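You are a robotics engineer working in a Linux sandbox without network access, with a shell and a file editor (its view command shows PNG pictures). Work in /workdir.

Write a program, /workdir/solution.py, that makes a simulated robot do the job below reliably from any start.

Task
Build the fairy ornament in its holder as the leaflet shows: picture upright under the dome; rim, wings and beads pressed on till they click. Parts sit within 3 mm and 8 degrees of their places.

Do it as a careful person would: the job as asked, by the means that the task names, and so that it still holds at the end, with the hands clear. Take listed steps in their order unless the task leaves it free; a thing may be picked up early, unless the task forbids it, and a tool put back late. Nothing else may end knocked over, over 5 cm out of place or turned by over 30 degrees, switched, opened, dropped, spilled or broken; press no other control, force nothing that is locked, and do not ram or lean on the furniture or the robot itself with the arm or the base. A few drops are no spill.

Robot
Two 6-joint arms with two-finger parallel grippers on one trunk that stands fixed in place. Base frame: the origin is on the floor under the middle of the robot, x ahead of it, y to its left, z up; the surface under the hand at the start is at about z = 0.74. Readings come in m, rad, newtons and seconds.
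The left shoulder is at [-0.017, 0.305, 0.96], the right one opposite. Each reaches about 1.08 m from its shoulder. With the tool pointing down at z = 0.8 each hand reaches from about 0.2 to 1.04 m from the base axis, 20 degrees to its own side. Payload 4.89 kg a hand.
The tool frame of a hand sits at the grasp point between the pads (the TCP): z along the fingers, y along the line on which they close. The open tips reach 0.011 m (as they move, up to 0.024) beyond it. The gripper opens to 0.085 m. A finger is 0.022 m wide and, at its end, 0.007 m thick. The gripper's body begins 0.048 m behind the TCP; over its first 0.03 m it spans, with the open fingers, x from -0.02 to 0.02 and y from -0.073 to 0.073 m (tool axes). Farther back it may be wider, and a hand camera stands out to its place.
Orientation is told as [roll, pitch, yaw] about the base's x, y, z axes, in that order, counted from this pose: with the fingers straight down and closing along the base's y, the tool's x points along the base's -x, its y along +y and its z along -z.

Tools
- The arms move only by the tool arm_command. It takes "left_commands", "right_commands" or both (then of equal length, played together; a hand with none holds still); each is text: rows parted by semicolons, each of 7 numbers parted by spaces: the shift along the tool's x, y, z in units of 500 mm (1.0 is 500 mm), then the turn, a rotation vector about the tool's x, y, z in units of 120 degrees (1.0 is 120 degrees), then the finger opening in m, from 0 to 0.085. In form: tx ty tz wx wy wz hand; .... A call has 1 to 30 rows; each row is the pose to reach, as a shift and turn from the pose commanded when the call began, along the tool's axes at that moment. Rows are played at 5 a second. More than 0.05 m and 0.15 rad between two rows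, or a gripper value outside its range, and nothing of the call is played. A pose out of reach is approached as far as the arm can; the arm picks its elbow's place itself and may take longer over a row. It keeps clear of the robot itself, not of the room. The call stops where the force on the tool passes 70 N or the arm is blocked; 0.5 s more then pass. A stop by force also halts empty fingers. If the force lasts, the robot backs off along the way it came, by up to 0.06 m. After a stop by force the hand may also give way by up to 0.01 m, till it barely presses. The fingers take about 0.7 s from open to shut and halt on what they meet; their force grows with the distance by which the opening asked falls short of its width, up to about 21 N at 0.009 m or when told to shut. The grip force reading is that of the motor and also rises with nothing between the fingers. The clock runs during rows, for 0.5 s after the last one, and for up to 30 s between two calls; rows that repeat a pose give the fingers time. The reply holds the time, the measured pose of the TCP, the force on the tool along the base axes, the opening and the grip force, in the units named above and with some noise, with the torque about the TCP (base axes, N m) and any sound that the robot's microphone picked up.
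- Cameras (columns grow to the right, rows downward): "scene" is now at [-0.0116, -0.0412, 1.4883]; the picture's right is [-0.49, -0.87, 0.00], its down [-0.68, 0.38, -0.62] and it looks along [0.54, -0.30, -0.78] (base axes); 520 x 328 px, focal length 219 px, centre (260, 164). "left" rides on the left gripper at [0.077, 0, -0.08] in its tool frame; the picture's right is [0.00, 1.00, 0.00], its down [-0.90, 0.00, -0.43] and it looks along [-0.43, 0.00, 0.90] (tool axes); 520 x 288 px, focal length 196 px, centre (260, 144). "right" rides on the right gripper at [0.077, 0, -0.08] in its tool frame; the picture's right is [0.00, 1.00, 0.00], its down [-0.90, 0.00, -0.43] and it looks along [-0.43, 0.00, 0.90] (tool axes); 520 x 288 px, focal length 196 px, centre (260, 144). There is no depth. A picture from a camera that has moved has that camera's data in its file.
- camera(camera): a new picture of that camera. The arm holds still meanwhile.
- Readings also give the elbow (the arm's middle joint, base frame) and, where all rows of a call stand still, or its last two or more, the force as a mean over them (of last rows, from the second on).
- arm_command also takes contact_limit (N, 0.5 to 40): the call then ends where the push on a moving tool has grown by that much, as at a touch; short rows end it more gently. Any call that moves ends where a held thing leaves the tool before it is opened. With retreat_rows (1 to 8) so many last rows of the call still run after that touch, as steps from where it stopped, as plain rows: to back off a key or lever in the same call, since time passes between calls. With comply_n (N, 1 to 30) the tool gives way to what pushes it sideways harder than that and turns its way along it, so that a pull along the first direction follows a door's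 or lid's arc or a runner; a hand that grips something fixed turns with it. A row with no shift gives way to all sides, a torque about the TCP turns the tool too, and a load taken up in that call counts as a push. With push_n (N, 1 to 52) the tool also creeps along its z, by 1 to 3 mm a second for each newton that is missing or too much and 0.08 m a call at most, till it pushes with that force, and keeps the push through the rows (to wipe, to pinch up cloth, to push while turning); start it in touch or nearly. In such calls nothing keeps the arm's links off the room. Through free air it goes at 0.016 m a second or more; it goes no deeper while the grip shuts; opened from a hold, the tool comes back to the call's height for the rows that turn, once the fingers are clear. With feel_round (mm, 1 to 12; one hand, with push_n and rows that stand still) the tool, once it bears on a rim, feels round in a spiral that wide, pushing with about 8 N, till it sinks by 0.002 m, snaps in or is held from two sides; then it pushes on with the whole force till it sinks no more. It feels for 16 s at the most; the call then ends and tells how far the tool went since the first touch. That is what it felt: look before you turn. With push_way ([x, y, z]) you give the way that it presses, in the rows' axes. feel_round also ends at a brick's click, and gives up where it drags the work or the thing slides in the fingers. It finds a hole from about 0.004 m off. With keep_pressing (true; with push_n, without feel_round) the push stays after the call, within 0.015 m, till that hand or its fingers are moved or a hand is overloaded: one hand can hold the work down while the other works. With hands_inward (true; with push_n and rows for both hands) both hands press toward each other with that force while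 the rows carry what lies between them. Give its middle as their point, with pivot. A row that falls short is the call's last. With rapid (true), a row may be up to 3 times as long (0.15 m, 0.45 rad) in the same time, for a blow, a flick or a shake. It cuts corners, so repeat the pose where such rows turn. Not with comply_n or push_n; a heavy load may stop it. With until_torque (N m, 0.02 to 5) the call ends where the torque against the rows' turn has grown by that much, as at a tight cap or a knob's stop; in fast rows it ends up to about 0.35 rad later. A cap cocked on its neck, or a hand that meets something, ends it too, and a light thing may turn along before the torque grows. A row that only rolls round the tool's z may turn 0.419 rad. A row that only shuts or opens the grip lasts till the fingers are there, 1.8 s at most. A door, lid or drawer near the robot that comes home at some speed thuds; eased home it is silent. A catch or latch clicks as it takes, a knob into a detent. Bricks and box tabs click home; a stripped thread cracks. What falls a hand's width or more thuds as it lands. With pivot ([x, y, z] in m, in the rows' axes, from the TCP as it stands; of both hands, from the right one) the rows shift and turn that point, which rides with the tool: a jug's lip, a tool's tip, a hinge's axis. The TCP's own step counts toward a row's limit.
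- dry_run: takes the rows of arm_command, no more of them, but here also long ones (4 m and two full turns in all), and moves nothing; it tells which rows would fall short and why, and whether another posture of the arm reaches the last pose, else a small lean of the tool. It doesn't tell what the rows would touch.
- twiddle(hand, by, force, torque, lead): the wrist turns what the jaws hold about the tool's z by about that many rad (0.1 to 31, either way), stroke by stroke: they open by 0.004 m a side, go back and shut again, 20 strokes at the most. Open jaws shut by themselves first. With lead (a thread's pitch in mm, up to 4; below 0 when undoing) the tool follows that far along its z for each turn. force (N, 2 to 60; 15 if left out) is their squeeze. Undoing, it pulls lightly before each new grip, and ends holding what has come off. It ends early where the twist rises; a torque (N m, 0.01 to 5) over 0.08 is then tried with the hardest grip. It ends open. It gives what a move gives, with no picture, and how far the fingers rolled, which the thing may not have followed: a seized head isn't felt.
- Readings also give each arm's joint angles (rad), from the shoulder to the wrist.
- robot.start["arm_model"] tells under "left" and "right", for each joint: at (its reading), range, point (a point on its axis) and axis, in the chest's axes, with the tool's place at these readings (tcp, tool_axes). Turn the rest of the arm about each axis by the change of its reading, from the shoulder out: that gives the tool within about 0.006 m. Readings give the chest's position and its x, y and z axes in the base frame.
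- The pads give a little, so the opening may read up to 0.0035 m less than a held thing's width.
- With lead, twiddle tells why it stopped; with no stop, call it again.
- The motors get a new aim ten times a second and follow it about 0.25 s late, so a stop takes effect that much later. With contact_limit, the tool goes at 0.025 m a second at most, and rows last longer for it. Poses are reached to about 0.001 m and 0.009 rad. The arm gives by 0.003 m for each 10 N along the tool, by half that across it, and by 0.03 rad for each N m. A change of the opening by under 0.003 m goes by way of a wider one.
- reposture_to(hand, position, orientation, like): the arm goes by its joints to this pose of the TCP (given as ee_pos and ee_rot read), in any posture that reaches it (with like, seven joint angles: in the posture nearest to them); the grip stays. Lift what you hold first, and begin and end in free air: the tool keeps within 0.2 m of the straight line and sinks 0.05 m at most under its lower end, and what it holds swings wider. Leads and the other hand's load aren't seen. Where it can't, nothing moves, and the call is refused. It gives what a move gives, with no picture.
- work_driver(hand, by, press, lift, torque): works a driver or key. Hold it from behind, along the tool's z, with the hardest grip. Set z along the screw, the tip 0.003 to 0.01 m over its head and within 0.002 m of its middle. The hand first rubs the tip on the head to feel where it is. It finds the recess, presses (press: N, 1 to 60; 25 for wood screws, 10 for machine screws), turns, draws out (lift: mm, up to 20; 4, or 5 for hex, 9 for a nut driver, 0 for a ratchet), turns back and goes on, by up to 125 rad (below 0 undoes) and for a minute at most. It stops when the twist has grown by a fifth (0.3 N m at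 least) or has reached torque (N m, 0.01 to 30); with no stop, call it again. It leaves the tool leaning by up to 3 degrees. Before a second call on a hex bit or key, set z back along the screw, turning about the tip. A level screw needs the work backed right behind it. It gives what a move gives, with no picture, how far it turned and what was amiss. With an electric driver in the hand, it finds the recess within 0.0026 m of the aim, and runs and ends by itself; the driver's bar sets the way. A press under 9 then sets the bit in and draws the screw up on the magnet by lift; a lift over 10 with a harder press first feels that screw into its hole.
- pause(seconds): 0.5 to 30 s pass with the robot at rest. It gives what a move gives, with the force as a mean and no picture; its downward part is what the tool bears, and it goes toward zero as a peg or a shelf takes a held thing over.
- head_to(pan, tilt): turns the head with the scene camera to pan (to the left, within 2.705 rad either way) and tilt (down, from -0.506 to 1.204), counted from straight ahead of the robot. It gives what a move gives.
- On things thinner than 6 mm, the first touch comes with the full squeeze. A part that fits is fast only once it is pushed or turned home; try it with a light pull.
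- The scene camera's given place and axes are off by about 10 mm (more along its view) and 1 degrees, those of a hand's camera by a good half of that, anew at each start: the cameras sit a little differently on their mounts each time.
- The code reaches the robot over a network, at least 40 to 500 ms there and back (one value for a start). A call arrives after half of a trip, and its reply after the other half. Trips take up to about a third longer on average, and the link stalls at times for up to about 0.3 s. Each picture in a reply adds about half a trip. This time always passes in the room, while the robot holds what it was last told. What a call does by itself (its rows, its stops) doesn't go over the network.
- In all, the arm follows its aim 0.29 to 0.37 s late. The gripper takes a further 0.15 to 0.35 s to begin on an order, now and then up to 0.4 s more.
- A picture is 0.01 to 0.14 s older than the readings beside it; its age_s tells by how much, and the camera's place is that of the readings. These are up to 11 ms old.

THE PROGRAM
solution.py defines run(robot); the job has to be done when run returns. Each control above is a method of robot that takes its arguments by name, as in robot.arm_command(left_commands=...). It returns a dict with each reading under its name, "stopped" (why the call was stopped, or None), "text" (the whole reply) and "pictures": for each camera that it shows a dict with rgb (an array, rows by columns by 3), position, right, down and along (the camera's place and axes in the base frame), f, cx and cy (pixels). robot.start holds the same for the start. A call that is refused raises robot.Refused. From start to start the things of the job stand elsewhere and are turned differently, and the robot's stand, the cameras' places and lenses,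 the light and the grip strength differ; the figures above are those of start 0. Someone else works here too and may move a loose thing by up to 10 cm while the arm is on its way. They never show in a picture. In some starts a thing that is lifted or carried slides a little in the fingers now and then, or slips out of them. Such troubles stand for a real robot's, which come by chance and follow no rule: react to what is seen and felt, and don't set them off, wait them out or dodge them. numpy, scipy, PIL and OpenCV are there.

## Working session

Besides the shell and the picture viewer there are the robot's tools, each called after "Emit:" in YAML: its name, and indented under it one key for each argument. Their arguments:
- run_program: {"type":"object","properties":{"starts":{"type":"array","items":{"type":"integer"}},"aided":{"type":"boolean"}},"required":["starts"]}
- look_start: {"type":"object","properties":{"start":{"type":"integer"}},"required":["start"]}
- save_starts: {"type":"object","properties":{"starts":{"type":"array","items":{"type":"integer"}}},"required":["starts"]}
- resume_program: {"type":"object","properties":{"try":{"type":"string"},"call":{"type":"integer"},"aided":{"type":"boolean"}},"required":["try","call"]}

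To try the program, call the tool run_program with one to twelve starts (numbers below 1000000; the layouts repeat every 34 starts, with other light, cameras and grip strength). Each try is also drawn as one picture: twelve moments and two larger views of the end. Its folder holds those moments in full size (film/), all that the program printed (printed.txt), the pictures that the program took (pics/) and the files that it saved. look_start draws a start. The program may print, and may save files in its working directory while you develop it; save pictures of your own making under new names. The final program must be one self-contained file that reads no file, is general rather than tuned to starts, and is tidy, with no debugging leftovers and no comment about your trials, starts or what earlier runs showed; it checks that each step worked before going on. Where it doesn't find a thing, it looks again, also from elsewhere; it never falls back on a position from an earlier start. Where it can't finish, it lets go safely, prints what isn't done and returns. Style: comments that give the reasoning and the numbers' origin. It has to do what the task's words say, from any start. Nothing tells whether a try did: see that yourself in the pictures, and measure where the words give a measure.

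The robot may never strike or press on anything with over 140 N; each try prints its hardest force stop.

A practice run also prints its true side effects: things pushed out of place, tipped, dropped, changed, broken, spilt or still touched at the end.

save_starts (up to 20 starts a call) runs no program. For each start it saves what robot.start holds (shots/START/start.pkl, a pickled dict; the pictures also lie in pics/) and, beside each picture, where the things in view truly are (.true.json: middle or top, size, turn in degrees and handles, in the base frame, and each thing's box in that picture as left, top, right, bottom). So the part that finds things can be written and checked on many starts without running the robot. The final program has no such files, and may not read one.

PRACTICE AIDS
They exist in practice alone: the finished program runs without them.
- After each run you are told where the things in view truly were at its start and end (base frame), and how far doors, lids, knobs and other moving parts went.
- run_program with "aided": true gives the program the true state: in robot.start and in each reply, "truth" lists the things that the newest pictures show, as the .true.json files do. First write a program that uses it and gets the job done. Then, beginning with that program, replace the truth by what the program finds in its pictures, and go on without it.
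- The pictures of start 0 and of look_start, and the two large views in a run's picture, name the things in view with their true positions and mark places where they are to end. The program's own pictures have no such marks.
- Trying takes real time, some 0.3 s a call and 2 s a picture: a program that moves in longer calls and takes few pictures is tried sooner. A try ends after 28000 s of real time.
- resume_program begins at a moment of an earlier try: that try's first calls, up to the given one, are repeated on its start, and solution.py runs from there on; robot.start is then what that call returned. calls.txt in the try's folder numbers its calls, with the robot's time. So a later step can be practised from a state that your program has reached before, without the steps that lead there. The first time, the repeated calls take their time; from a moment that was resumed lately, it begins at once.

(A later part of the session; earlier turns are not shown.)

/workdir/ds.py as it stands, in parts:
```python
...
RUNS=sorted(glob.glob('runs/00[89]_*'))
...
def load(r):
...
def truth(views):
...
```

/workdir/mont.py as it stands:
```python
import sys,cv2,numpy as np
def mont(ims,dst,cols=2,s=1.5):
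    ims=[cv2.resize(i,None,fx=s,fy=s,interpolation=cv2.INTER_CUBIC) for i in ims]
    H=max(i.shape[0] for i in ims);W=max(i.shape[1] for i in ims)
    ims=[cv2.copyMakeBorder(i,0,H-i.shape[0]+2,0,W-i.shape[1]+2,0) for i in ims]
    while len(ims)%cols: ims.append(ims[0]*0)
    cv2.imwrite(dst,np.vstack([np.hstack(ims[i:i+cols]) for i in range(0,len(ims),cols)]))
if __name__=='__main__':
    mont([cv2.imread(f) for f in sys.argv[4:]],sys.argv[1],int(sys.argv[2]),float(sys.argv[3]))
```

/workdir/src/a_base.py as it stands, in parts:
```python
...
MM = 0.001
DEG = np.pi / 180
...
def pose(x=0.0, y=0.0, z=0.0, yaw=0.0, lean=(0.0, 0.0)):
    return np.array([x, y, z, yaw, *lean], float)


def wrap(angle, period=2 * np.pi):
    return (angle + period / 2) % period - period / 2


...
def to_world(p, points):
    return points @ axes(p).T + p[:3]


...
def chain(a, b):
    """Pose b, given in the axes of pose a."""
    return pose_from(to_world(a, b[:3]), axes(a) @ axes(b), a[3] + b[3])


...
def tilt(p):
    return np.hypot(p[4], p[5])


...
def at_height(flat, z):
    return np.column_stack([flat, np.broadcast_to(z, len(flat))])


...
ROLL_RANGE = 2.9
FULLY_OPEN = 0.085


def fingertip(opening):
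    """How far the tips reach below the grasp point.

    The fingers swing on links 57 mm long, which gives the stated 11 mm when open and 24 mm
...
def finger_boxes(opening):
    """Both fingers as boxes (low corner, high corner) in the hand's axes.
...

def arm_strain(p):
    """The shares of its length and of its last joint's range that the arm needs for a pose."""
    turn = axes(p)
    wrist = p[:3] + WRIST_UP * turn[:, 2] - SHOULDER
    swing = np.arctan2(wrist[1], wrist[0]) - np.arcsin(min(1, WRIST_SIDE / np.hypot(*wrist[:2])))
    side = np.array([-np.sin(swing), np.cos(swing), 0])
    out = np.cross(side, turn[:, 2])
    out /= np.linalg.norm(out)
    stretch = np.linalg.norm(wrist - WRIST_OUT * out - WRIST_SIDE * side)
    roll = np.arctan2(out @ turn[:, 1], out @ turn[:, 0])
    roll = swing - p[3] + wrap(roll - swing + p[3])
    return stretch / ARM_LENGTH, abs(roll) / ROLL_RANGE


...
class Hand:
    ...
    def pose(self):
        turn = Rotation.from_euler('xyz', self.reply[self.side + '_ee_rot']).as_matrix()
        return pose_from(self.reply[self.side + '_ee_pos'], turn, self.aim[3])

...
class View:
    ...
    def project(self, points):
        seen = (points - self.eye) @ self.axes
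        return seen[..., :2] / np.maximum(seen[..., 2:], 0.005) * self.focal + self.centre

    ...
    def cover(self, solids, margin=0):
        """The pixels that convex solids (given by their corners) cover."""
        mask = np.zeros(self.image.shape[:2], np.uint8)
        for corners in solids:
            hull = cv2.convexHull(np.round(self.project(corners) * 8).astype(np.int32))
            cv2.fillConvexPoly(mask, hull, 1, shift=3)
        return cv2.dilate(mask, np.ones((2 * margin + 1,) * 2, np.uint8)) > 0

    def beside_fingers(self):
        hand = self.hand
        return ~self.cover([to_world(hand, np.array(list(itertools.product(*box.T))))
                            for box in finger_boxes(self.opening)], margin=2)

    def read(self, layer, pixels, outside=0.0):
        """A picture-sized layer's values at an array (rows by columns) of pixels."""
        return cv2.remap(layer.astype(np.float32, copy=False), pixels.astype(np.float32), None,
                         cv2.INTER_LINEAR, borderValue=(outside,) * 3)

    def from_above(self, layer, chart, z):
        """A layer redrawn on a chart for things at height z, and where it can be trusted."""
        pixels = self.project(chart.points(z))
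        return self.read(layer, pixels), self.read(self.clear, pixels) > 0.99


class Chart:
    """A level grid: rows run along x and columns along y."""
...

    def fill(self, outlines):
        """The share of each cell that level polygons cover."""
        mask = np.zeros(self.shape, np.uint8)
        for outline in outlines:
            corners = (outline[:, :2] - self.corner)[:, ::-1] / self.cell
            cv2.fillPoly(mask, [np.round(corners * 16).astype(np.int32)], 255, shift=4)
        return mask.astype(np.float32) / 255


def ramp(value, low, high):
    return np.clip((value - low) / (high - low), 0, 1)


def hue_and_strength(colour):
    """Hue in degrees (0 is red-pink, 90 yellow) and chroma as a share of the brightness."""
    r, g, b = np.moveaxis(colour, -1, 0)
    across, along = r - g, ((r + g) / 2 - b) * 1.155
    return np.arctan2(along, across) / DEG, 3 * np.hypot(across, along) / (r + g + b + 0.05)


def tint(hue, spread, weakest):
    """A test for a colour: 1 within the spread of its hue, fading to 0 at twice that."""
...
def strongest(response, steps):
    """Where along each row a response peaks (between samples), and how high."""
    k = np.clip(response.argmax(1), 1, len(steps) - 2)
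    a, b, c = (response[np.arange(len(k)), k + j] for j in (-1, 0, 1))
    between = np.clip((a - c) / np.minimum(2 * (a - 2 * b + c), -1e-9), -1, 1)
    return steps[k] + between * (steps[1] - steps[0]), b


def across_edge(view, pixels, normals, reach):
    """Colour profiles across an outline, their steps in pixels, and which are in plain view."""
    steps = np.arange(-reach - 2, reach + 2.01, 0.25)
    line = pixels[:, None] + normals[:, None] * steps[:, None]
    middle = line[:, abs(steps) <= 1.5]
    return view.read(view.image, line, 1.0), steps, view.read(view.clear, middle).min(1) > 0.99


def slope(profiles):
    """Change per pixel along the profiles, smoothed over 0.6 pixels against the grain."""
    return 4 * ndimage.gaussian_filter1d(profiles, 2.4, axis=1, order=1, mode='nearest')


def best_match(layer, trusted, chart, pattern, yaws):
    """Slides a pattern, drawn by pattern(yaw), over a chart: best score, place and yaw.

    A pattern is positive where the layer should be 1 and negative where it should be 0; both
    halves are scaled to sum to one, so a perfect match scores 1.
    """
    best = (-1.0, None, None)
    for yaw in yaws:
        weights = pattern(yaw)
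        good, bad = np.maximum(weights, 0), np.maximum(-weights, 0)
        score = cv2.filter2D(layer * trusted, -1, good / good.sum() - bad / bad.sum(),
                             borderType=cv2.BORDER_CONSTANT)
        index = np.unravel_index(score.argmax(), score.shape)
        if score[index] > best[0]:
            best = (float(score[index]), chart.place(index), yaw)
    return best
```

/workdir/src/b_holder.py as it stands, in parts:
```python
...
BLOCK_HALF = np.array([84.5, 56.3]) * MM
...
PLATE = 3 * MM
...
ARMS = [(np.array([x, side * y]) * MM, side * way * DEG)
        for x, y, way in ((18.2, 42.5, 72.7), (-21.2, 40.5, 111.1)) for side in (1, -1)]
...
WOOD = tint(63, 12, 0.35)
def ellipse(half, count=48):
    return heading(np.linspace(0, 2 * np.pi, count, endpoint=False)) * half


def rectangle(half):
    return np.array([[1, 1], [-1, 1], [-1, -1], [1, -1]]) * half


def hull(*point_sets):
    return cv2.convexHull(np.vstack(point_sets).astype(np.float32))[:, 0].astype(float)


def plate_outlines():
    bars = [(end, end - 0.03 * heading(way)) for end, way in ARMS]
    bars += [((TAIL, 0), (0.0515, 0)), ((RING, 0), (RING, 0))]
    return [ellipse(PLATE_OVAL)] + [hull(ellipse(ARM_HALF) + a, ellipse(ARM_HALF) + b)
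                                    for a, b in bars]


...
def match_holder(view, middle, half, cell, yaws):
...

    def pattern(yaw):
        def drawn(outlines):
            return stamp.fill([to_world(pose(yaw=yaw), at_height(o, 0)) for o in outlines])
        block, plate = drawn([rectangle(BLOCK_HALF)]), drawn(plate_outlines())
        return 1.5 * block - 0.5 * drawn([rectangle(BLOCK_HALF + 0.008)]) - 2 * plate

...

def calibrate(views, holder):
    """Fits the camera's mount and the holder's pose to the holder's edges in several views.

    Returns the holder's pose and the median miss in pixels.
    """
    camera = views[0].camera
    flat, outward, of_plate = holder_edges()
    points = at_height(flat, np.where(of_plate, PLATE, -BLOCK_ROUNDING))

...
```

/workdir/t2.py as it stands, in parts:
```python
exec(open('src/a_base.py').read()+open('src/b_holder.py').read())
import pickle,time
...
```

View /workdir/v/a.png

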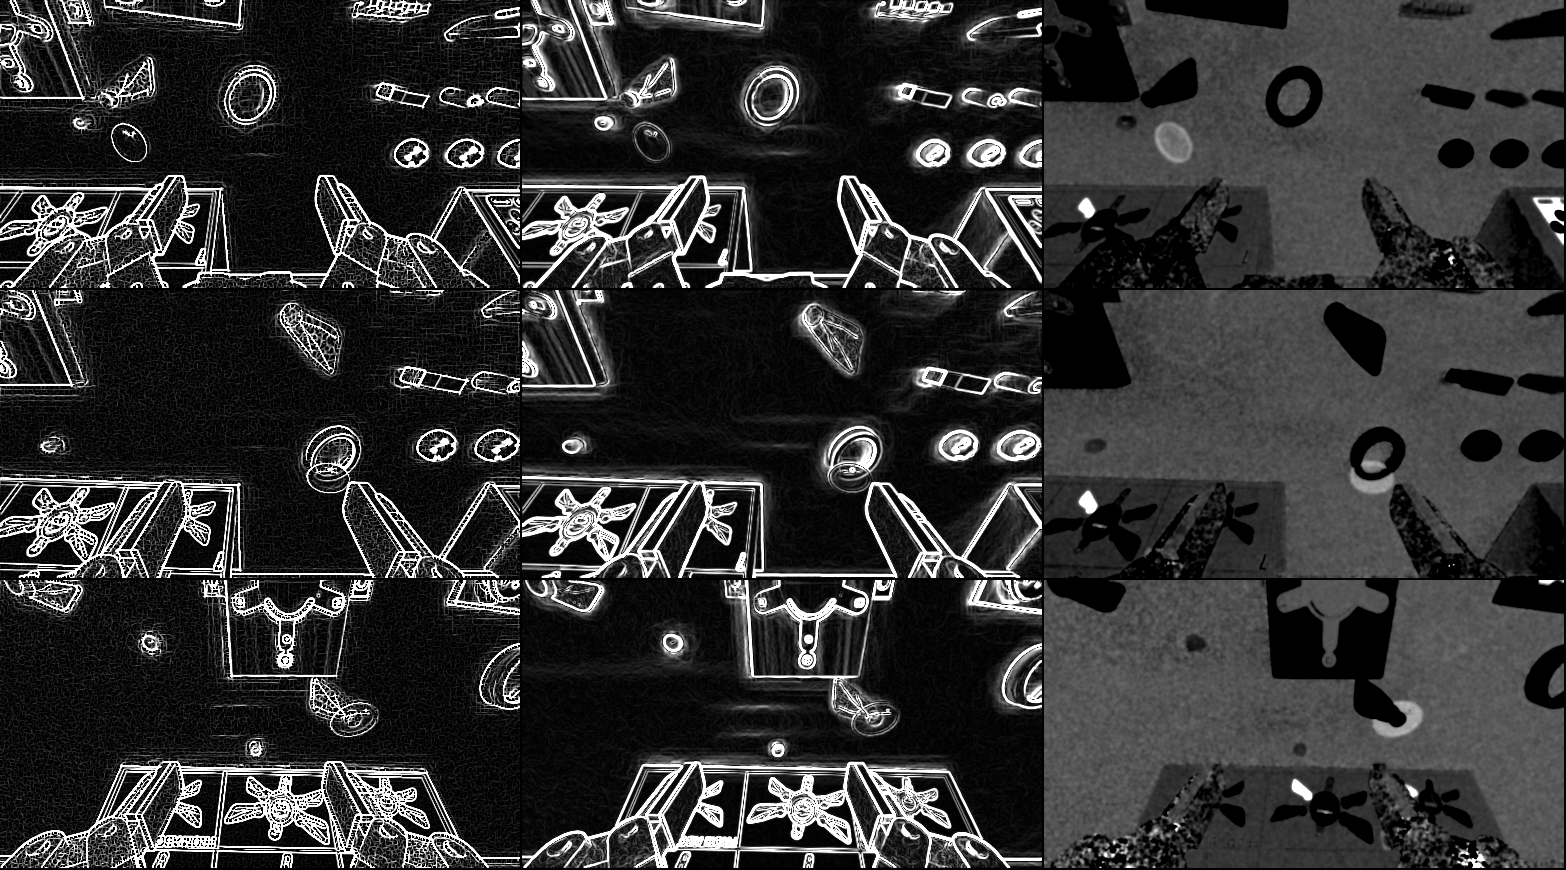

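```bash
cd /workdir && python - <<'E'
s=open('src/a_base.py').read()
i=s.index('def best_match')
s=s[:i]+'''def merged(views, test, chart, z):
    """A test on the pictures, drawn on a chart for things at height z.

    Each picture counts by the square of the pixels that it has per cell, so the near and steep
    ones prevail.  Cells that no picture shows get 0.
    """
    total = weight = 0
    for view in views:
        layer, seen = view.from_above(test(view.image), chart, z)
        rays = chart.points(z) - view.eye
        share = seen * (rays[..., 2] / np.linalg.norm(rays, axis=-1) ** 3) ** 2
        total, weight = total + share * layer, weight + share
    return (total / (weight + 1e-6)).astype(np.float32)


def matches(layers, chart, stencils, yaws, count=1, apart=0.02):
    """Slides turned stencils over layers and lists the best (score, place, yaw).

    stencils(yaw) gives for each layer the cells where it should be 1 and those where it should
    be 0.  The score is the difference of the two means, so a perfect match has 1.
    """
    best, best_yaw = np.full(chart.shape, -1.0), np.zeros(chart.shape)
    for yaw in yaws:
        score = np.mean([cv2.filter2D(layer, -1, full / full.sum() - empty / empty.sum(),
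                                      borderType=cv2.BORDER_REPLICATE)
                         for layer, (full, empty) in zip(layers, stencils(yaw))], axis=0)
        best_yaw[score > best] = yaw
        best = np.maximum(best, score)
    found = []
    for _ in range(count):
        index = np.unravel_index(best.argmax(), best.shape)
        found.append((best[index], chart.place(index), best_yaw[index]))
        cv2.circle(best, (int(index[1]), int(index[0])), int(apart / chart.cell), -1, -1)
    return found

'''
s=s.replace('''    def fill(self, outlines):
        """The share of each cell that level polygons cover."""
        mask = np.zeros(self.shape, np.uint8)
        for outline in outlines:
            corners = (outline[:, :2] - self.corner)[:, ::-1] / self.cell
            cv2.fillPoly(mask, [np.round(corners * 16).astype(np.int32)], 255, shift=4)
        return mask.astype(np.float32) / 255
''','''    def fill(self, outlines, yaw=0.0):
        """The cells that level polygons cover, when turned by yaw."""
        mask = np.zeros(self.shape, np.uint8)
        for outline in outlines:
            turned = to_world(pose(yaw=yaw), at_height(outline[:, :2], 0))[:, :2]
            corners = (turned - self.corner)[:, ::-1] / self.cell
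            cv2.fillPoly(mask, [np.round(corners * 16).astype(np.int32)], 1, shift=4)
        return mask.astype(np.float32)

    def around(self, cells, near, far):
        """The cells between two distances from the given ones."""
        distance = cv2.distanceTransform((cells == 0).astype(np.uint8), cv2.DIST_L2, 5) * self.cell
        return ((distance > near) & (distance <= far)).astype(np.float32)
''')
s=s.replace('''        return ~self.cover([to_world(hand, np.array(list(itertools.product(*box.T))))
                            for box in finger_boxes(self.opening)], margin=2)
''','''        return ~self.cover([to_world(hand, corners_of(box))
                            for box in [*finger_boxes(self.opening), PALM]], margin=2)
''')
s=s.replace('''def arm_strain(p):''','''def corners_of(box):
    return np.array(list(itertools.product(*np.transpose(box))))


def arm_strain(p):''')
s=s.replace('''FULLY_OPEN = 0.085
''','''FULLY_OPEN = 0.085
# The gripper's body as the robot's description gives it, and a generous box for the camera.
PALM = np.array([[-0.02, -0.045, 0.048], [0.02, 0.045, 0.078]])
HOUSING = np.array([[[-0.045, -0.06, 0.078], [0.045, 0.06, 0.2]],
                    [[-0.102, -0.045, 0.062], [-0.045, 0.045, 0.12]]])
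''')
open('src/a_base.py','w').write(s)
s=open('src/b_holder.py').read()
i=s.index('    def pattern(yaw):'); j=s.index('def calibrate')
s=s[:i]+'''    def stencils(yaw):
        block, plate = stamp.fill([rectangle(BLOCK_HALF)], yaw), stamp.fill(plate_outlines(), yaw)
        return [(block - plate, plate + stamp.around(block, 0, 0.008) / 2)]

    score, place, yaw = matches([merged([view], WOOD, chart, z)], chart, stencils, yaws)[0]
    return score, pose(*place, z, yaw)


'''+s[j:]
open('src/b_holder.py','w').write(s)
E
cat > src/c_parts.py <<'E'

# ------------------------------------------------------------------------------- the parts

# Hues, their spread and the least chroma, relative to the bare table.
PINK, PURPLE, GREEN = tint(3, 14, 0.35), tint(-76, 18, 0.28), tint(165, 22, 0.28)
YELLOW, BRASS = tint(80, 6, 0.8), tint(70, 9, 0.75)
MOSS = tint(115, 25, 0.4)


def greenness(colour):
    """Green less red as a share of the brightness: +0.06 on the glass, -0.04 on paper."""
    return 3 * (colour[..., 1] - colour[..., 0]) / (colour.sum(-1) + 0.05)


def greyness(colour):
    return ramp(hue_and_strength(colour)[1], 0.4, 0.2)


def prism(outline, low, high):
    return np.vstack([at_height(outline, low), at_height(outline, high)])


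def shifted(values, pixels):
    """Profiles as they read so many pixels farther out."""
    count = values.shape[1]
    return values[:, np.clip(np.arange(count) + int(4 * pixels), 0, count - 1)]


class Part:
    """A part: its shape as convex solids, how it looks, how it is held and where it goes.

    Its frame has the origin in the middle of its underside (of a wing, under the hub) and the
    axes that the holder's frame has once the part is in place.
    """
    period = 2 * np.pi      # the turn after which it looks the same
    levels = (2 * MM,)      # heights over the table at which its stencil is tried
    face = 2 * MM           # the height of what the stencil shows, over the underside
    least_score = 0.45
    click = True

    def __init__(self, name, colour, solids, place):
        self.name, self.colour, self.solids, self.place = name, colour, solids, place
        self.traced = solids
        self.height = max(s[:, 2].max() for s in solids)
        self.radius = max(np.linalg.norm(s[:, :2], axis=1).max() for s in solids)

    def tests(self):
        return [self.colour]

    def stencils(self, stamp, yaw):
        body = stamp.fill([hull(s[:, :2]) for s in self.solids], yaw)
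        return [(body, stamp.around(body, MM, 6 * MM))]

    def search(self, views, chart, table, count):
        """Rough poses, the likeliest first, from stencils laid over the charted pictures."""
        stamp = Chart((0, 0), self.radius + 8 * MM, chart.cell)
        yaws = np.arange(0, self.period - 1e-6, 10 * DEG)
        found = []
        for z in table + np.array(self.levels):
            layers = [merged(views, test, chart, z) for test in self.tests()]
            found += [(score, pose(*place, z - self.face, yaw)) for score, place, yaw in
                      matches(layers, chart, lambda yaw: self.stencils(stamp, yaw), yaws, count)]
        return [p for score, p in sorted(found, key=lambda f: -f[0]) if score > self.least_score]

    def evidence(self, profiles):
        """How much each step of the profiles looks like the outline; 1 is barely enough.

        Shadows change the brightness only, so it counts for less than the colour.
        """
        change = slope(profiles)
        change -= 0.6 * change.mean(-1, keepdims=True)
        alike = self.colour(profiles)
        leaves = shifted(alike, -1.5) - np.maximum(shifted(alike, 1.5), shifted(alike, 2.5))
        return np.linalg.norm(change, axis=-1) * ramp(leaves, 0, 0.5) / 0.04

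    def outline(self, view, p):
        """Points of the outline in a view: in the part's frame, as pixels, outward normals."""
        rings = []
        for solid in self.traced:
            pixels = view.project(to_world(p, solid)).astype(np.float32)
            order = cv2.convexHull(pixels, returnPoints=False)[:, 0]
            rings.append((solid[np.append(order, order[0])], pixels[np.append(order, order[0])]))
        pieces = []
        for points, pixels in rings:
            sides = np.diff(pixels, axis=0)
            run = np.append(0, np.cumsum(np.linalg.norm(sides, axis=1)))
            marks = np.arange(0, run[-1], max(1.5, run[-1] / 150))
            k = np.searchsorted(run, marks, 'right') - 1
            share = ((marks - run[k]) / np.diff(run)[k])[:, None]
            at = pixels[k] + sides[k] * share
            free = [all(cv2.pointPolygonTest(other, tuple(map(float, u)), True) < -0.7
                        for _, other in rings if other is not pixels) for u in at]
            local = points[k] * (1 - share) + points[k + 1] * share
            normals = sides[k] @ [[0, -1], [1, 0]] / np.diff(run)[k, None]
            pieces.append(np.hstack([local, normals])[free])
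        points, normals = np.hsplit(np.vstack(pieces), [3])
        return points, view.project(to_world(p, points)), normals

    def sightings(self, view, p, reach):
        """Where the outline really shows: points, pixels, normals; and how many are in view."""
        points, pixels, normals = self.outline(view, p)
        profiles, steps, seen = across_edge(view, pixels, normals, reach)
        # The nearer of two equal edges is taken, and no edge counts as more than 3 times enough.
        evidence = self.evidence(profiles)
        response = 3 * np.tanh(evidence / 3) + 0.3 * np.sqrt(evidence)
        offset, height = strongest(response * (abs(steps) <= reach) * (1 - 0.02 * abs(steps)), steps)
        keep = seen & (height > 1)
        return points[keep], (pixels + normals * offset[:, None])[keep], normals[keep], seen.sum()

    def fit(self, views, start, give, frame=None, reaches=(6, 4, 2.5, 1.5)):
        """The pose whose outline lies on the edges in the views, and the share of it that does.

        give is how far each of the pose's six numbers is expected to be off.  With a frame, the
        pose is counted in that frame.
        """
        def placed(p):
            return p if frame is None else chain(frame, p)

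        def misses(p):
            world = placed(p)
            return np.concatenate([((view.project(to_world(world, points)) - found) * normals).sum(1)
                                   for view, (points, found, normals, _) in zip(views, seen)])

        def cost(change):
            # Neighbouring points err together, so each is trusted to a pixel only; far misses
            # are flattened out as belonging to something else.
            miss, knee = misses(start + change * give), reach / 4
            return np.append(np.sign(miss) * knee * np.sqrt(np.log1p((miss / knee) ** 2)), change)

        change = np.zeros(6)
        for reach in reaches:
            seen = [self.sightings(view, placed(start + change * give), reach) for view in views]
            change = least_squares(cost, change, max_nfev=8).x
        in_view = sum(s[3] for s in seen)
        fitted = start + change * give
        return fitted, (abs(misses(fitted)) < 0.8).sum() / max(in_view, 20)


class Oval(Part):
    """The clay oval.  Its picture is upright with the purple ground toward the tail."""
    half = np.array([27, 21]) * MM
    face = 6 * MM
    levels = (24 * MM, 6 * MM)      # on its drying rest, or on the table
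    click = False

    def __init__(self):
        super().__init__('oval', lambda c: np.maximum.reduce([PURPLE(c), YELLOW(c), MOSS(c)]),
                         [prism(ellipse(self.half), 0, self.face)], pose(z=PLATE))
        self.traced = [at_height(ellipse(self.half - OVAL_IN * MM), self.face)]

    def tests(self):
        return [PURPLE, YELLOW]

    def stencils(self, stamp, yaw):
        rim = ellipse(self.half)
        ends = [stamp.fill([hull(rim[side * rim[:, 0] > 16 * MM])], yaw) for side in (-1, 1)]
        return [(end, stamp.around(end, 3 * MM, 9 * MM)) for end in ends]


class Dome(Part):
    """The glass dome: a faint green tint, and a thin bright line round the top of its skirt."""
    half = Oval.half
    period = np.pi
    face = 6 * MM
    levels = (6 * MM, 13 * MM, 21 * MM)     # on the table, leaning on or lying on another part
    least_score = 0.25
    click = False

    def __init__(self):
        super().__init__('dome', self.glass, [np.vstack([
            prism(ellipse(self.half), 0, self.face), at_height(ellipse(self.half / 2), 12 * MM)])],
            pose(z=PLATE + Oval.face))
        self.traced = [at_height(ellipse(self.half - DOME_IN * MM), DOME_Z * MM)]

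    @staticmethod
    def glass(image):
        smooth = cv2.GaussianBlur(image, (0, 0), 1)
        return ramp(greenness(smooth), 0.02, 0.04) * greyness(smooth)

    @staticmethod
    def thin_lines(image):
        green = np.log(cv2.GaussianBlur(image[..., 1], (0, 0), 0.5) + 0.1)
        lines = ramp(cv2.morphologyEx(green, cv2.MORPH_TOPHAT, np.ones((4, 4))), 0.03, 0.09)
        return cv2.dilate(lines, np.ones((2, 2)))

    def tests(self):
        return [self.glass, self.thin_lines]

    def stencils(self, stamp, yaw):
        inner = stamp.fill([ellipse(self.half - 2 * MM)], yaw)
        outside = stamp.around(inner, 4 * MM, 8 * MM)
        return [(inner, outside), (stamp.around(inner, 0, 2.5 * MM), outside)]

    def evidence(self, profiles):
        green = np.log(ndimage.gaussian_filter1d(profiles[..., 1], 1.5, axis=1) + 0.1)
        line = np.minimum(green - shifted(green, -1.5), green - shifted(green, 1.5))
        bend = 2 * green - shifted(green, -1.5) - shifted(green, 1.5)
        return np.maximum(bend, 0) * ramp(line, -0.02, 0.02) / 0.06


class Rim(Part):
    half = np.array([33.5, 27.5]) * MM
    period = np.pi
    face = 11 * MM
    levels = (face,)

    def __init__(self):
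        super().__init__('rim', BRASS, [prism(ellipse(self.half), 0, 15 * MM)], pose(z=PLATE))

    def stencils(self, stamp, yaw):
        body = stamp.fill([ellipse(self.half - MM)], yaw)
        hole = stamp.fill([ellipse(self.half - 7 * MM)], yaw)
        middle = stamp.fill([ellipse(self.half - 14 * MM)], yaw)
        return [(body - hole, middle + stamp.around(body, 3 * MM, 8 * MM))]


class Wing(Part):
    """A flat blade with a round hub, whose square hole goes on a square peg."""
    half = np.array([8, 8]) * MM
    # A blade is the hull of these circles (x, y, radius in mm; for the wings on the left).
    UPPER = ((0, 0, 8), (28, 30.1, 2), (38, 53.5, 3.1), (15.1, 36.2, 16.2))
    LOWER = ((0, 0, 8), (-12.4, 24.6, 12.3), (-30.5, 35.7, 3))

    def __init__(self, name, colour, circles, peg):
        side = np.sign(peg[1])
        blade = hull(*[(ellipse(r, 32) + (x, side * y)) * MM for x, y, r in circles])
        hub = np.vstack([prism(ellipse(self.half, 32), 0, 11 * MM),
                         at_height(ellipse(self.half - MM, 32), 12 * MM)])
        super().__init__(name, colour, [prism(blade, 0, 2.5 * MM), hub], pose(*peg, PLATE))


class Bead(Part):
    """A pearl bead: a short cylinder with a round top, and a round hole underneath."""
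    half = np.array([BEAD_R, BEAD_R]) * MM
    period = 10 * DEG
    face = 8 * MM
    levels = (face,)
    least_score = 0.3

    def __init__(self, name, x):
        rise = np.linspace(0, 80, 6) * DEG
        cap = [at_height(ellipse(self.half * np.cos(a), 24), (BEAD_C + BEAD_T * np.sin(a)) * MM) for a in rise]
        super().__init__(name, self.pearl, [np.vstack([at_height(ellipse(self.half, 24), 0), *cap])],
                         pose(x, 0, PLATE))

    @staticmethod
    def pearl(image):
        """Grey and brighter than what lies around it."""
        light = np.log(image.mean(-1) + 0.1)
        around = cv2.medianBlur(np.uint8(np.clip(100 * light + 150, 0, 255)), 61) / 100 - 1.5
        return ramp(light - around, 0, 0.3) * greyness(image)

    def evidence(self, profiles):
        darkens = -slope(np.log(profiles.mean(-1) + 0.1))
        colours = slope(abs(profiles[..., 0] - profiles[..., 2]))
        return np.maximum.reduce([darkens, colours, 0 * colours]) * shifted(greyness(profiles), -1.5) / 0.04


def leaflet_steps():
    """The parts in the leaflet's order, each with its place in the holder's frame."""
    upper_left, upper_right, lower_left, lower_right = (end for end, _ in ARMS)
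    return [Oval(), Dome(), Rim(),
            Wing('pink wing', PINK, Wing.UPPER, upper_left),
            Wing('purple wing', PURPLE, Wing.UPPER, upper_right),
            Wing('yellow wing', YELLOW, Wing.LOWER, lower_left),
            Wing('green wing', GREEN, Wing.LOWER, lower_right),
            Bead('top bead', 47.4 * MM), Bead('upper tail bead', -47.4 * MM),
            Bead('lower tail bead', -69.4 * MM)]

E
sed -i 's/^SRC=/OVAL_IN=.5;DOME_IN=.3;DOME_Z=6;BEAD_R=8;BEAD_C=7;BEAD_T=7.5\nSRC=/' ds.py
cat > t6.py <<'E'
from ds import *
NAMES={'oval':'dusted clay oval','dome':'glass dome','rim':'brass rim','top bead':'pearl bead'}
for r in RUNS:
    V,h=load(r); T=truth(V); S=[v for v in V if v.tag=='survey']; table=h[2]-.018
    chart=Chart(h[:2]+[-.04,-.03],(.3,.47),.0015); print(r,end=' ')
    for part in leaflet_steps()[:8]:
        t0=time.time(); C=part.search(S,chart,table,6 if 'bead' in part.name else 2); t1=time.time()
        out=[]
        for c in C:
            tp=min((p for n,p in T if n==NAMES.get(part.name,part.name)),key=lambda p:np.linalg.norm(p[:2]-c[:2])); d=np.linalg.norm(tp[:2]-c[:2])
            out.append('%.0f/%.0f'%(d*1000,wrap(c[3]-tp[3],part.period)/DEG) if d<.03 else 'X(%.2f,%.2f)'%tuple(c[:2]-h[:2]))
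        print(part.name[:4],*out,end=' | ')
    print(round(t1-t0,1))
E
time python t6.py
```

```text
runs/008_start1 oval | dome 1/-2 3/8 11/8 14/8 | rim 1/4 | pink 2/3 X(-0.22,0.09) | purp 2/-2 X(0.07,0.13) | yell 1/2 X(0.01,-0.19) | gree 1/-1 X(-0.17,-0.02) | top  1/-0 2/-1 2/5 X(-0.06,0.00) X(0.01,-0.03) X(0.22,0.12) | 0.6
runs/008_start6 oval 2/6 | dome 1/-0 1/10 1/-10 | rim 1/10 | pink 1/-4 X(0.03,-0.20) | purp 5/-6 X(-0.17,-0.14) | yell 1/0 X(0.15,-0.16) | gree 1/-1 X(-0.12,-0.30) | top  3/3 2/4 1/-5 X(0.22,-0.19) X(-0.07,0.00) X(0.00,0.07) | 0.5
runs/008_start7 oval 2/3 | dome 0/8 6/8 3/8 | rim 1/-6 | pink 2/-2 X(0.15,0.18) | purp 4/-2 X(0.06,0.23) | yell 1/-2 X(-0.13,-0.30) | gree 2/3 X(0.05,-0.27) | top  1/-1 2/1 0/-4 X(-0.07,0.00) X(0.04,0.00) X(0.07,0.00) | 0.5
runs/009_start23 oval 2/4 | dome 1/5 5/5 9/5 X(0.09,0.26) | rim 1/4 | pink 1/-4 X(0.09,0.03) | purp 2/5 X(-0.13,-0.01) | yell 1/2 X(0.01,-0.21) | gree 1/-2 X(-0.16,0.17) | top  2/2 0/-0 1/-2 X(-0.06,0.00) X(0.07,0.00) X(0.01,-0.03) | 0.5
runs/009_start31 oval 2/5 | dome 1/-5 7/-5 11/-35 X(0.22,0.34) 27/-75 | rim 1/22 | pink 1/1 X(0.05,0.32) | purp 3/-3 X(0.16,-0.27) | yell 2/2 X(-0.12,-0.04) | gree 1/-2 X(-0.02,-0.20) | top  1/-4 0/-0 1/5 X(-0.06,0.00) X(0.07,0.00) X(0.04,0.00) | 0.5
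runs/009_start39 oval 2/-1 | dome 0/4 3/4 7/-6 | rim 1/18 | pink 2/1 X(0.10,0.24) | purp 5/-5 X(0.03,-0.14) | yell 2/1 X(0.05,-0.27) | gree 2/-5 X(-0.08,-0.14) | top  1/5 0/-4 0/4 X(0.07,0.00) X(0.04,0.00) X(0.01,-0.03) | 0.4
runs/009_start49 oval 2/7 | dome 0/-2 3/8 8/8 | rim 1/2 | pink 2/-1 X(0.10,0.30) | purp 2/5 X(0.07,-0.11) | yell 3/5 X(-0.05,-0.27) | gree 1/-4 X(0.15,0.12) | top  1/-5 2/2 X(0.01,-0.03) 1/4 X(0.04,0.00) X(-0.06,0.00) | 0.4
runs/009_start52 oval 1/2 | dome 1/7 3/-3 8/-3 14/-13 | rim 1/21 | pink 3/2 X(-0.22,0.05) | purp 2/0 X(-0.03,-0.37) | yell 3/5 X(-0.13,-0.10) | gree 3/5 X(0.14,0.00) | top  1/-4 1/-2 X(-0.06,0.00) 2/3 X(0.07,0.00) X(0.01,-0.03) | 0.5
runs/009_start60 oval 2/8 | dome 1/0 4/10 7/10 | rim 1/-6 | pink 3/4 X(0.10,0.24) | purp 2/4 X(-0.17,0.09) | yell 1/-2 X(0.10,-0.12) | gree 1/3 X(-0.16,-0.10) | top  0/-0 2/-2 0/2 X(0.23,-0.21) X(0.24,0.12) X(0.22,0.12) | 0.4
real	2m23.369s
user	2m30.826s
sys	0m3.757s
```

```bash
cd /workdir && cat > t7.py <<'E'
from ds import *
ims=[]
for r in RUNS:
    V,h=load(r); T=truth(V); v=[v for v in V if v.tag=='dusted clay oval'][0]
    p=[p for n,p in T if n=='dusted clay oval'][0]
    ch=Chart((0,0),(.034,.028),.0004); P=to_world(p,ch.points(.006)); im=v.read(v.image,v.project(P))
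    o=[]
    for x,y in((-22,4),(-22,-6),(22,0),(13,8),(0,17),(0,26)):
        c=np.median(v.read(v.image,v.project(to_world(p,(np.random.rand(5,5,3)-.5)*[.003,.003,0]+[x*MM,y*MM,.006]))).reshape(-1,3),0); o.append('%4.0f/%.2f'%hue_and_strength(c))
    print(r,*o); ims.append(np.clip(im[::-1,::-1,::-1]*130,0,255).astype(np.uint8))
mont(ims,'v/a.png',9,1.2)
E
python t7.py
```

```text
runs/008_start1  -43/0.38  -40/0.40   80/1.44   99/0.77   74/0.38   61/0.45
runs/008_start6  -47/0.40  -47/0.40   81/1.44   96/0.81   75/0.37   61/0.44
runs/008_start7  -51/0.43  -50/0.43   81/1.56   97/0.80   75/0.33   59/0.38
runs/009_start23  -46/0.40  -46/0.41   80/1.40   90/0.85   74/0.37   61/0.43
runs/009_start31  -43/0.39  -42/0.40   80/1.49   98/0.77   74/0.37   61/0.43
runs/009_start39  -44/0.40  -44/0.41   81/1.40   91/0.85   73/0.32   62/0.39
runs/009_start49  -46/0.41  -45/0.42   81/1.59   95/0.87   75/0.37   61/0.42
runs/009_start52  -40/0.39  -39/0.39   81/1.52  102/0.83   76/0.42   62/0.45
runs/009_start60  -37/0.39  -38/0.41   81/1.47   89/0.95   75/0.41   62/0.46
```

View /workdir/v/a.png

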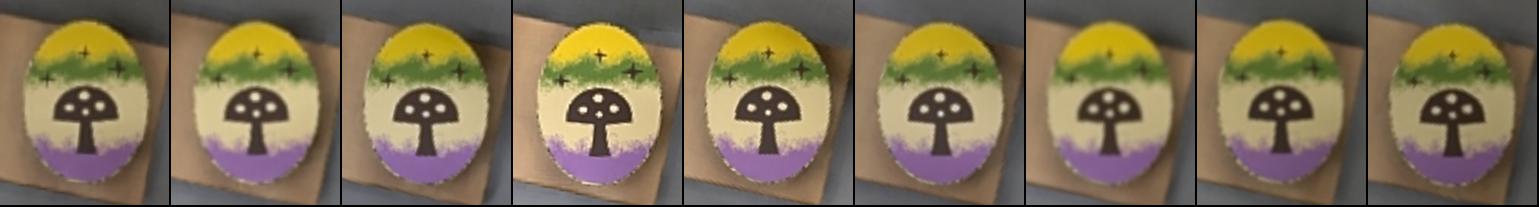

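```bash
cd /workdir && python - <<'E'
s=open('src/c_parts.py').read()
s=s.replace("MOSS = tint(115, 25, 0.4)","LILAC, CREAM, MOSS = tint(-45, 16, 0.25), tint(78, 6, 0.25), tint(105, 20, 0.4)")
s=s.replace("[PURPLE(c), YELLOW(c), MOSS(c)]","[LILAC(c), CREAM(c), MOSS(c)]").replace("return [PURPLE, YELLOW]","return [LILAC, YELLOW]").replace("the purple ground","the lilac ground")
open('src/c_parts.py','w').write(s)
E
cat > t8.py <<'E'
from ds import *
import ds
NAMES={'oval':'dusted clay oval','dome':'glass dome','rim':'brass rim','top bead':'pearl bead'}
def draw(part,v,p,size=50):
    P,u,n=part.outline(v,p); _,f,_,_=part.sightings(v,p,1.5); m=u.mean(0).round().astype(int)
    im=cv2.resize(cv2.copyMakeBorder(v.rgb[...,::-1],200,200,200,200,0)[m[1]+200-size:m[1]+200+size,m[0]+200-size:m[0]+200+size],(300,300),interpolation=cv2.INTER_CUBIC); k=150/size
    for pts,c in((u,(0,0,255)),(f,(255,255,0))):
        for q in ((pts-m+size+.5)*k).astype(int): im[q[1]:q[1]+1,q[0]:q[0]+1]=c
    return im
if __name__=='__main__':
  ims=[]
  for r in RUNS:
    V,h=load(r); T=truth(V); table=h[2]-.018; print(r,'table %.1f'%(table*1000))
    for part in [leaflet_steps()[k] for k in(0,1,2,7)]:
        n=NAMES[part.name]; C=[v for v in V if v.tag==n]
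        if 'bead' in n: C=C[:1]
        tp=min((p for m,p in T if m==n),key=lambda p:np.linalg.norm(C[0].project(p[:3])-[260,110]))
        t0=time.time(); c=part.search(C[:1],Chart(tp,.06,.001),table,1)
        if not c: print('  ',part.name,'none'); continue
        give=np.array([.01,.01,.01,.5,.2,.2]) if len(C)>1 else np.array([.01,.01,.0003,.5,.003,.003])
        p,q=max((part.fit(C,k,give) for k in c),key=lambda f:f[1]); d=p-tp
        o=[]
        for v in C:
            s=tp.copy(); s[4:]=p[4:]*(tilt(p)>.1); s[2]=p[2] if tilt(p)>.1 else s[2]+table-.74; a,qq=part.fit([v],s,np.array([.01,.01,.00001,.5,.0001,.0001])); o.append('%s %.1f q%.2f'%((a-tp)[:2]*1000,wrap((a-tp)[3],part.period)/DEG,qq))
        print('  ',part.name,d[:3]*1000,'yaw %.1f'%(wrap(d[3],part.period)/DEG),'lean',p[4:]/DEG,'q %.2f'%q,'|',*o)
        if r in RUNS[:5:2]+RUNS[3:4]: ims.append(draw(part,C[-1],p,20 if 'bead' in n else 60))
  mont(ims,'v/a.png',4,1)
E
time python t8.py
```

```text
runs/008_start1 table 739.7
   oval [ 0.41 -0.5   0.21] yaw 0.3 lean [ 0.51 -0.87] q 0.82 | [ 0.36 -0.47] 1.1 q0.75 [ 0.64 -0.47] -0.1 q0.87
   dome [ 0.04  0.04 -0.38] yaw -0.6 lean [ 0.15 -0.01] q 1.00 | [-0.07  0.02] -0.4 q1.00 [0.09 0.01] -0.5 q1.00
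   rim [ 1.67  1.01 -3.76] yaw -3.1 lean [ 6.35 -5.25] q 0.89 | [1.71 0.85] -3.7 q1.00 [1.62 1.65] 0.2 q0.91
   top bead [ 1.51 -0.02 -0.33] yaw 0.1 lean [ 0. -0.] q 0.98 | [ 1.49 -0.02] 0.5 q0.98
runs/008_start6 table 739.3
   oval [ 0.04 -0.46 -0.12] yaw -2.1 lean [ 2.25 -1.42] q 0.81 | [ 0.08 -0.48] 0.5 q0.70 [ 0.14 -0.44] -1.5 q0.81
   dome [-1.91  0.05  0.18] yaw -0.4 lean [ 3.42 12.19] q 1.00 | [-2.    0.07] -0.5 q1.00 [-1.8   0.01] -0.4 q1.00
   rim [-0.11 -0.17 -0.22] yaw 8.0 lean [-0.92  5.25] q 0.93 | [ 0.94 -0.12] 4.3 q0.59 [1.04 0.36] 4.0 q0.76
   top bead [ 2.61  0.47 -0.74] yaw 5.0 lean [ 0. -0.] q 0.80 | [2.3  0.18] 4.5 q0.78
runs/008_start7 table 739.4
   oval [-0.44 -0.21  0.68] yaw -0.9 lean [ 0.18 -0.21] q 0.84 | [-0.24 -0.08] -0.8 q0.75 [-0.12  0.24] -0.8 q0.79
   dome [-0.35 -2.08  0.65] yaw 1.5 lean [-17.35  -0.68] q 1.00 | [-0.48 -2.1 ] 1.3 q1.00 [-0.22 -2.08] 1.8 q1.00
   rim [ 0.67  0.24 -2.56] yaw -0.1 lean [ 0.37 -0.64] q 0.91 | [ 0.23 -0.38] 6.5 q0.64 [0.11 0.03] -2.8 q0.67
   top bead [ 0.08 -0.13 -0.57] yaw -2.1 lean [ 0.01 -0.  ] q 0.81 | [ 0.06 -0.15] 0.9 q0.89
runs/009_start23 table 739.7
   oval [-0.41 -0.7   0.71] yaw -1.1 lean [ 1.82 -0.14] q 0.87 | [-0.3  -0.76] -0.0 q0.85 [-0.04 -0.49] -0.6 q0.76
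   dome [-0.12 -0.26 -0.07] yaw 0.1 lean [0.03 0.12] q 0.98 | [ 0.02 -0.25] -0.2 q0.99 [-0.08 -0.21] 0.6 q0.99
   rim [ 0.54  0.04 -1.51] yaw 1.6 lean [ 0.54 -1.57] q 0.86 | [ 0.13 -0.57] 7.4 q0.61 [0.22 0.23] 2.4 q0.71
   top bead [ 2.72  0.43 -0.29] yaw 4.9 lean [ 0. -0.] q 0.92 | [2.68 0.48] 2.1 q0.87
runs/009_start31 table 739.6
   oval [0.2  0.01 0.47] yaw -0.4 lean [-0.14 -0.01] q 0.86 | [0.24 0.14] -0.1 q0.79 [0.55 0.25] -0.7 q0.84
   dome [ 0.54  0.61 -0.79] yaw 0.3 lean [ 0.69 -0.45] q 0.94 | [0.01 0.45] -1.3 q0.93 [0.2  0.45] -2.0 q0.92
   rim [ 1.14  0.89 -1.18] yaw 4.8 lean [-0.79  2.48] q 0.76 | [1.52 0.96] 3.9 q0.58 [1.3  0.67] 2.6 q0.74
   top bead [ 0.61  0.61 -0.43] yaw -4.4 lean [ 0. -0.] q 0.80 | [0.53 0.6 ] -1.3 q0.78
runs/009_start39 table 739.7
   oval [ 0.18 -0.72  0.35] yaw 0.0 lean [ 0.42 -1.37] q 0.86 | [ 0.12 -0.52] -0.3 q0.77 [ 0.45 -0.54] 0.2 q0.86
   dome [-0.13 -0.2   0.02] yaw -0.1 lean [0.15 0.22] q 1.00 | [-0.19 -0.16] -0.4 q0.99 [ 0.17 -0.14] 0.0 q1.00
   rim [ 0.7   0.29 -0.62] yaw 6.5 lean [0.89 3.1 ] q 1.00 | [-0.2   0.22] 7.1 q0.77 [1.49 0.25] 5.3 q0.99
   top bead [ 0.9  -0.09 -0.27] yaw -4.1 lean [ 0. -0.] q 0.82 | [ 0.87 -0.05] 1.5 q0.82
runs/009_start49 table 739.7
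   oval [-0.27 -0.01  0.41] yaw -0.8 lean [ 1.48 -0.67] q 0.80 | [-0.43  0.1 ] 1.3 q0.72 [0.22 0.07] 0.6 q0.84
   dome [-0.17 -0.47 -0.43] yaw -0.8 lean [-1.15  0.04] q 0.53 | [-0.19 -0.45] -0.0 q1.00 [ 7.83 -5.66] 13.3 q0.08
   rim [ 0.93 -0.18 -1.37] yaw 5.7 lean [1.23 4.11] q 0.86 | [ 1.34 -0.5 ] 4.7 q0.61 [0.53 0.39] -3.3 q0.63
   top bead [ 1.75  0.56 -0.29] yaw 4.1 lean [ 0. -0.] q 0.89 | [1.57 0.6 ] -1.2 q0.98
runs/009_start52 table 740.1
   oval [0.38 0.09 0.73] yaw 0.5 lean [-0.34 -0.76] q 0.74 | [0.28 0.28] 1.6 q0.69 [0.71 0.15] -0.5 q0.87
   dome [-0.33 -0.1   0.54] yaw -0.0 lean [-0.07  0.53] q 1.00 | [-0.26 -0.11] 0.0 q1.00 [-0.06  0.06] 0.4 q1.00
   rim [ 0.37  0.47 -0.04] yaw 7.7 lean [-0.14  3.83] q 0.96 | [0.89 0.4 ] 4.5 q0.63 [0.99 0.57] 3.1 q0.65
   top bead [ 2.01 -0.27  0.14] yaw -2.4 lean [-0. -0.] q 0.91 | [ 1.93 -0.17] -0.8 q0.86
runs/009_start60 table 739.8
   oval [-0.63 -0.45  1.23] yaw 0.4 lean [-0.58 -0.4 ] q 0.89 | [-0.45 -0.39] -0.1 q0.80 [0.02 0.05] 0.0 q0.86
   dome [-0.29  0.42  0.16] yaw -0.3 lean [-0.16  0.21] q 1.00 | [-0.25  0.44] -0.5 q1.00 [-0.08  0.54] 0.2 q1.00
   rim [ 1.15  0.9  -3.21] yaw 0.9 lean [ 4.19 -5.32] q 0.87 | [1.24 0.6 ] -0.7 q0.95 [1.25 1.46] 2.2 q0.89
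   top bead [ 0.77  0.61 -0.17] yaw -0.3 lean [ 0. -0.] q 0.84 | [0.83 0.74] -0.4 q0.88
real	0m25.319s
user	0m25.001s
sys	0m0.388s
```

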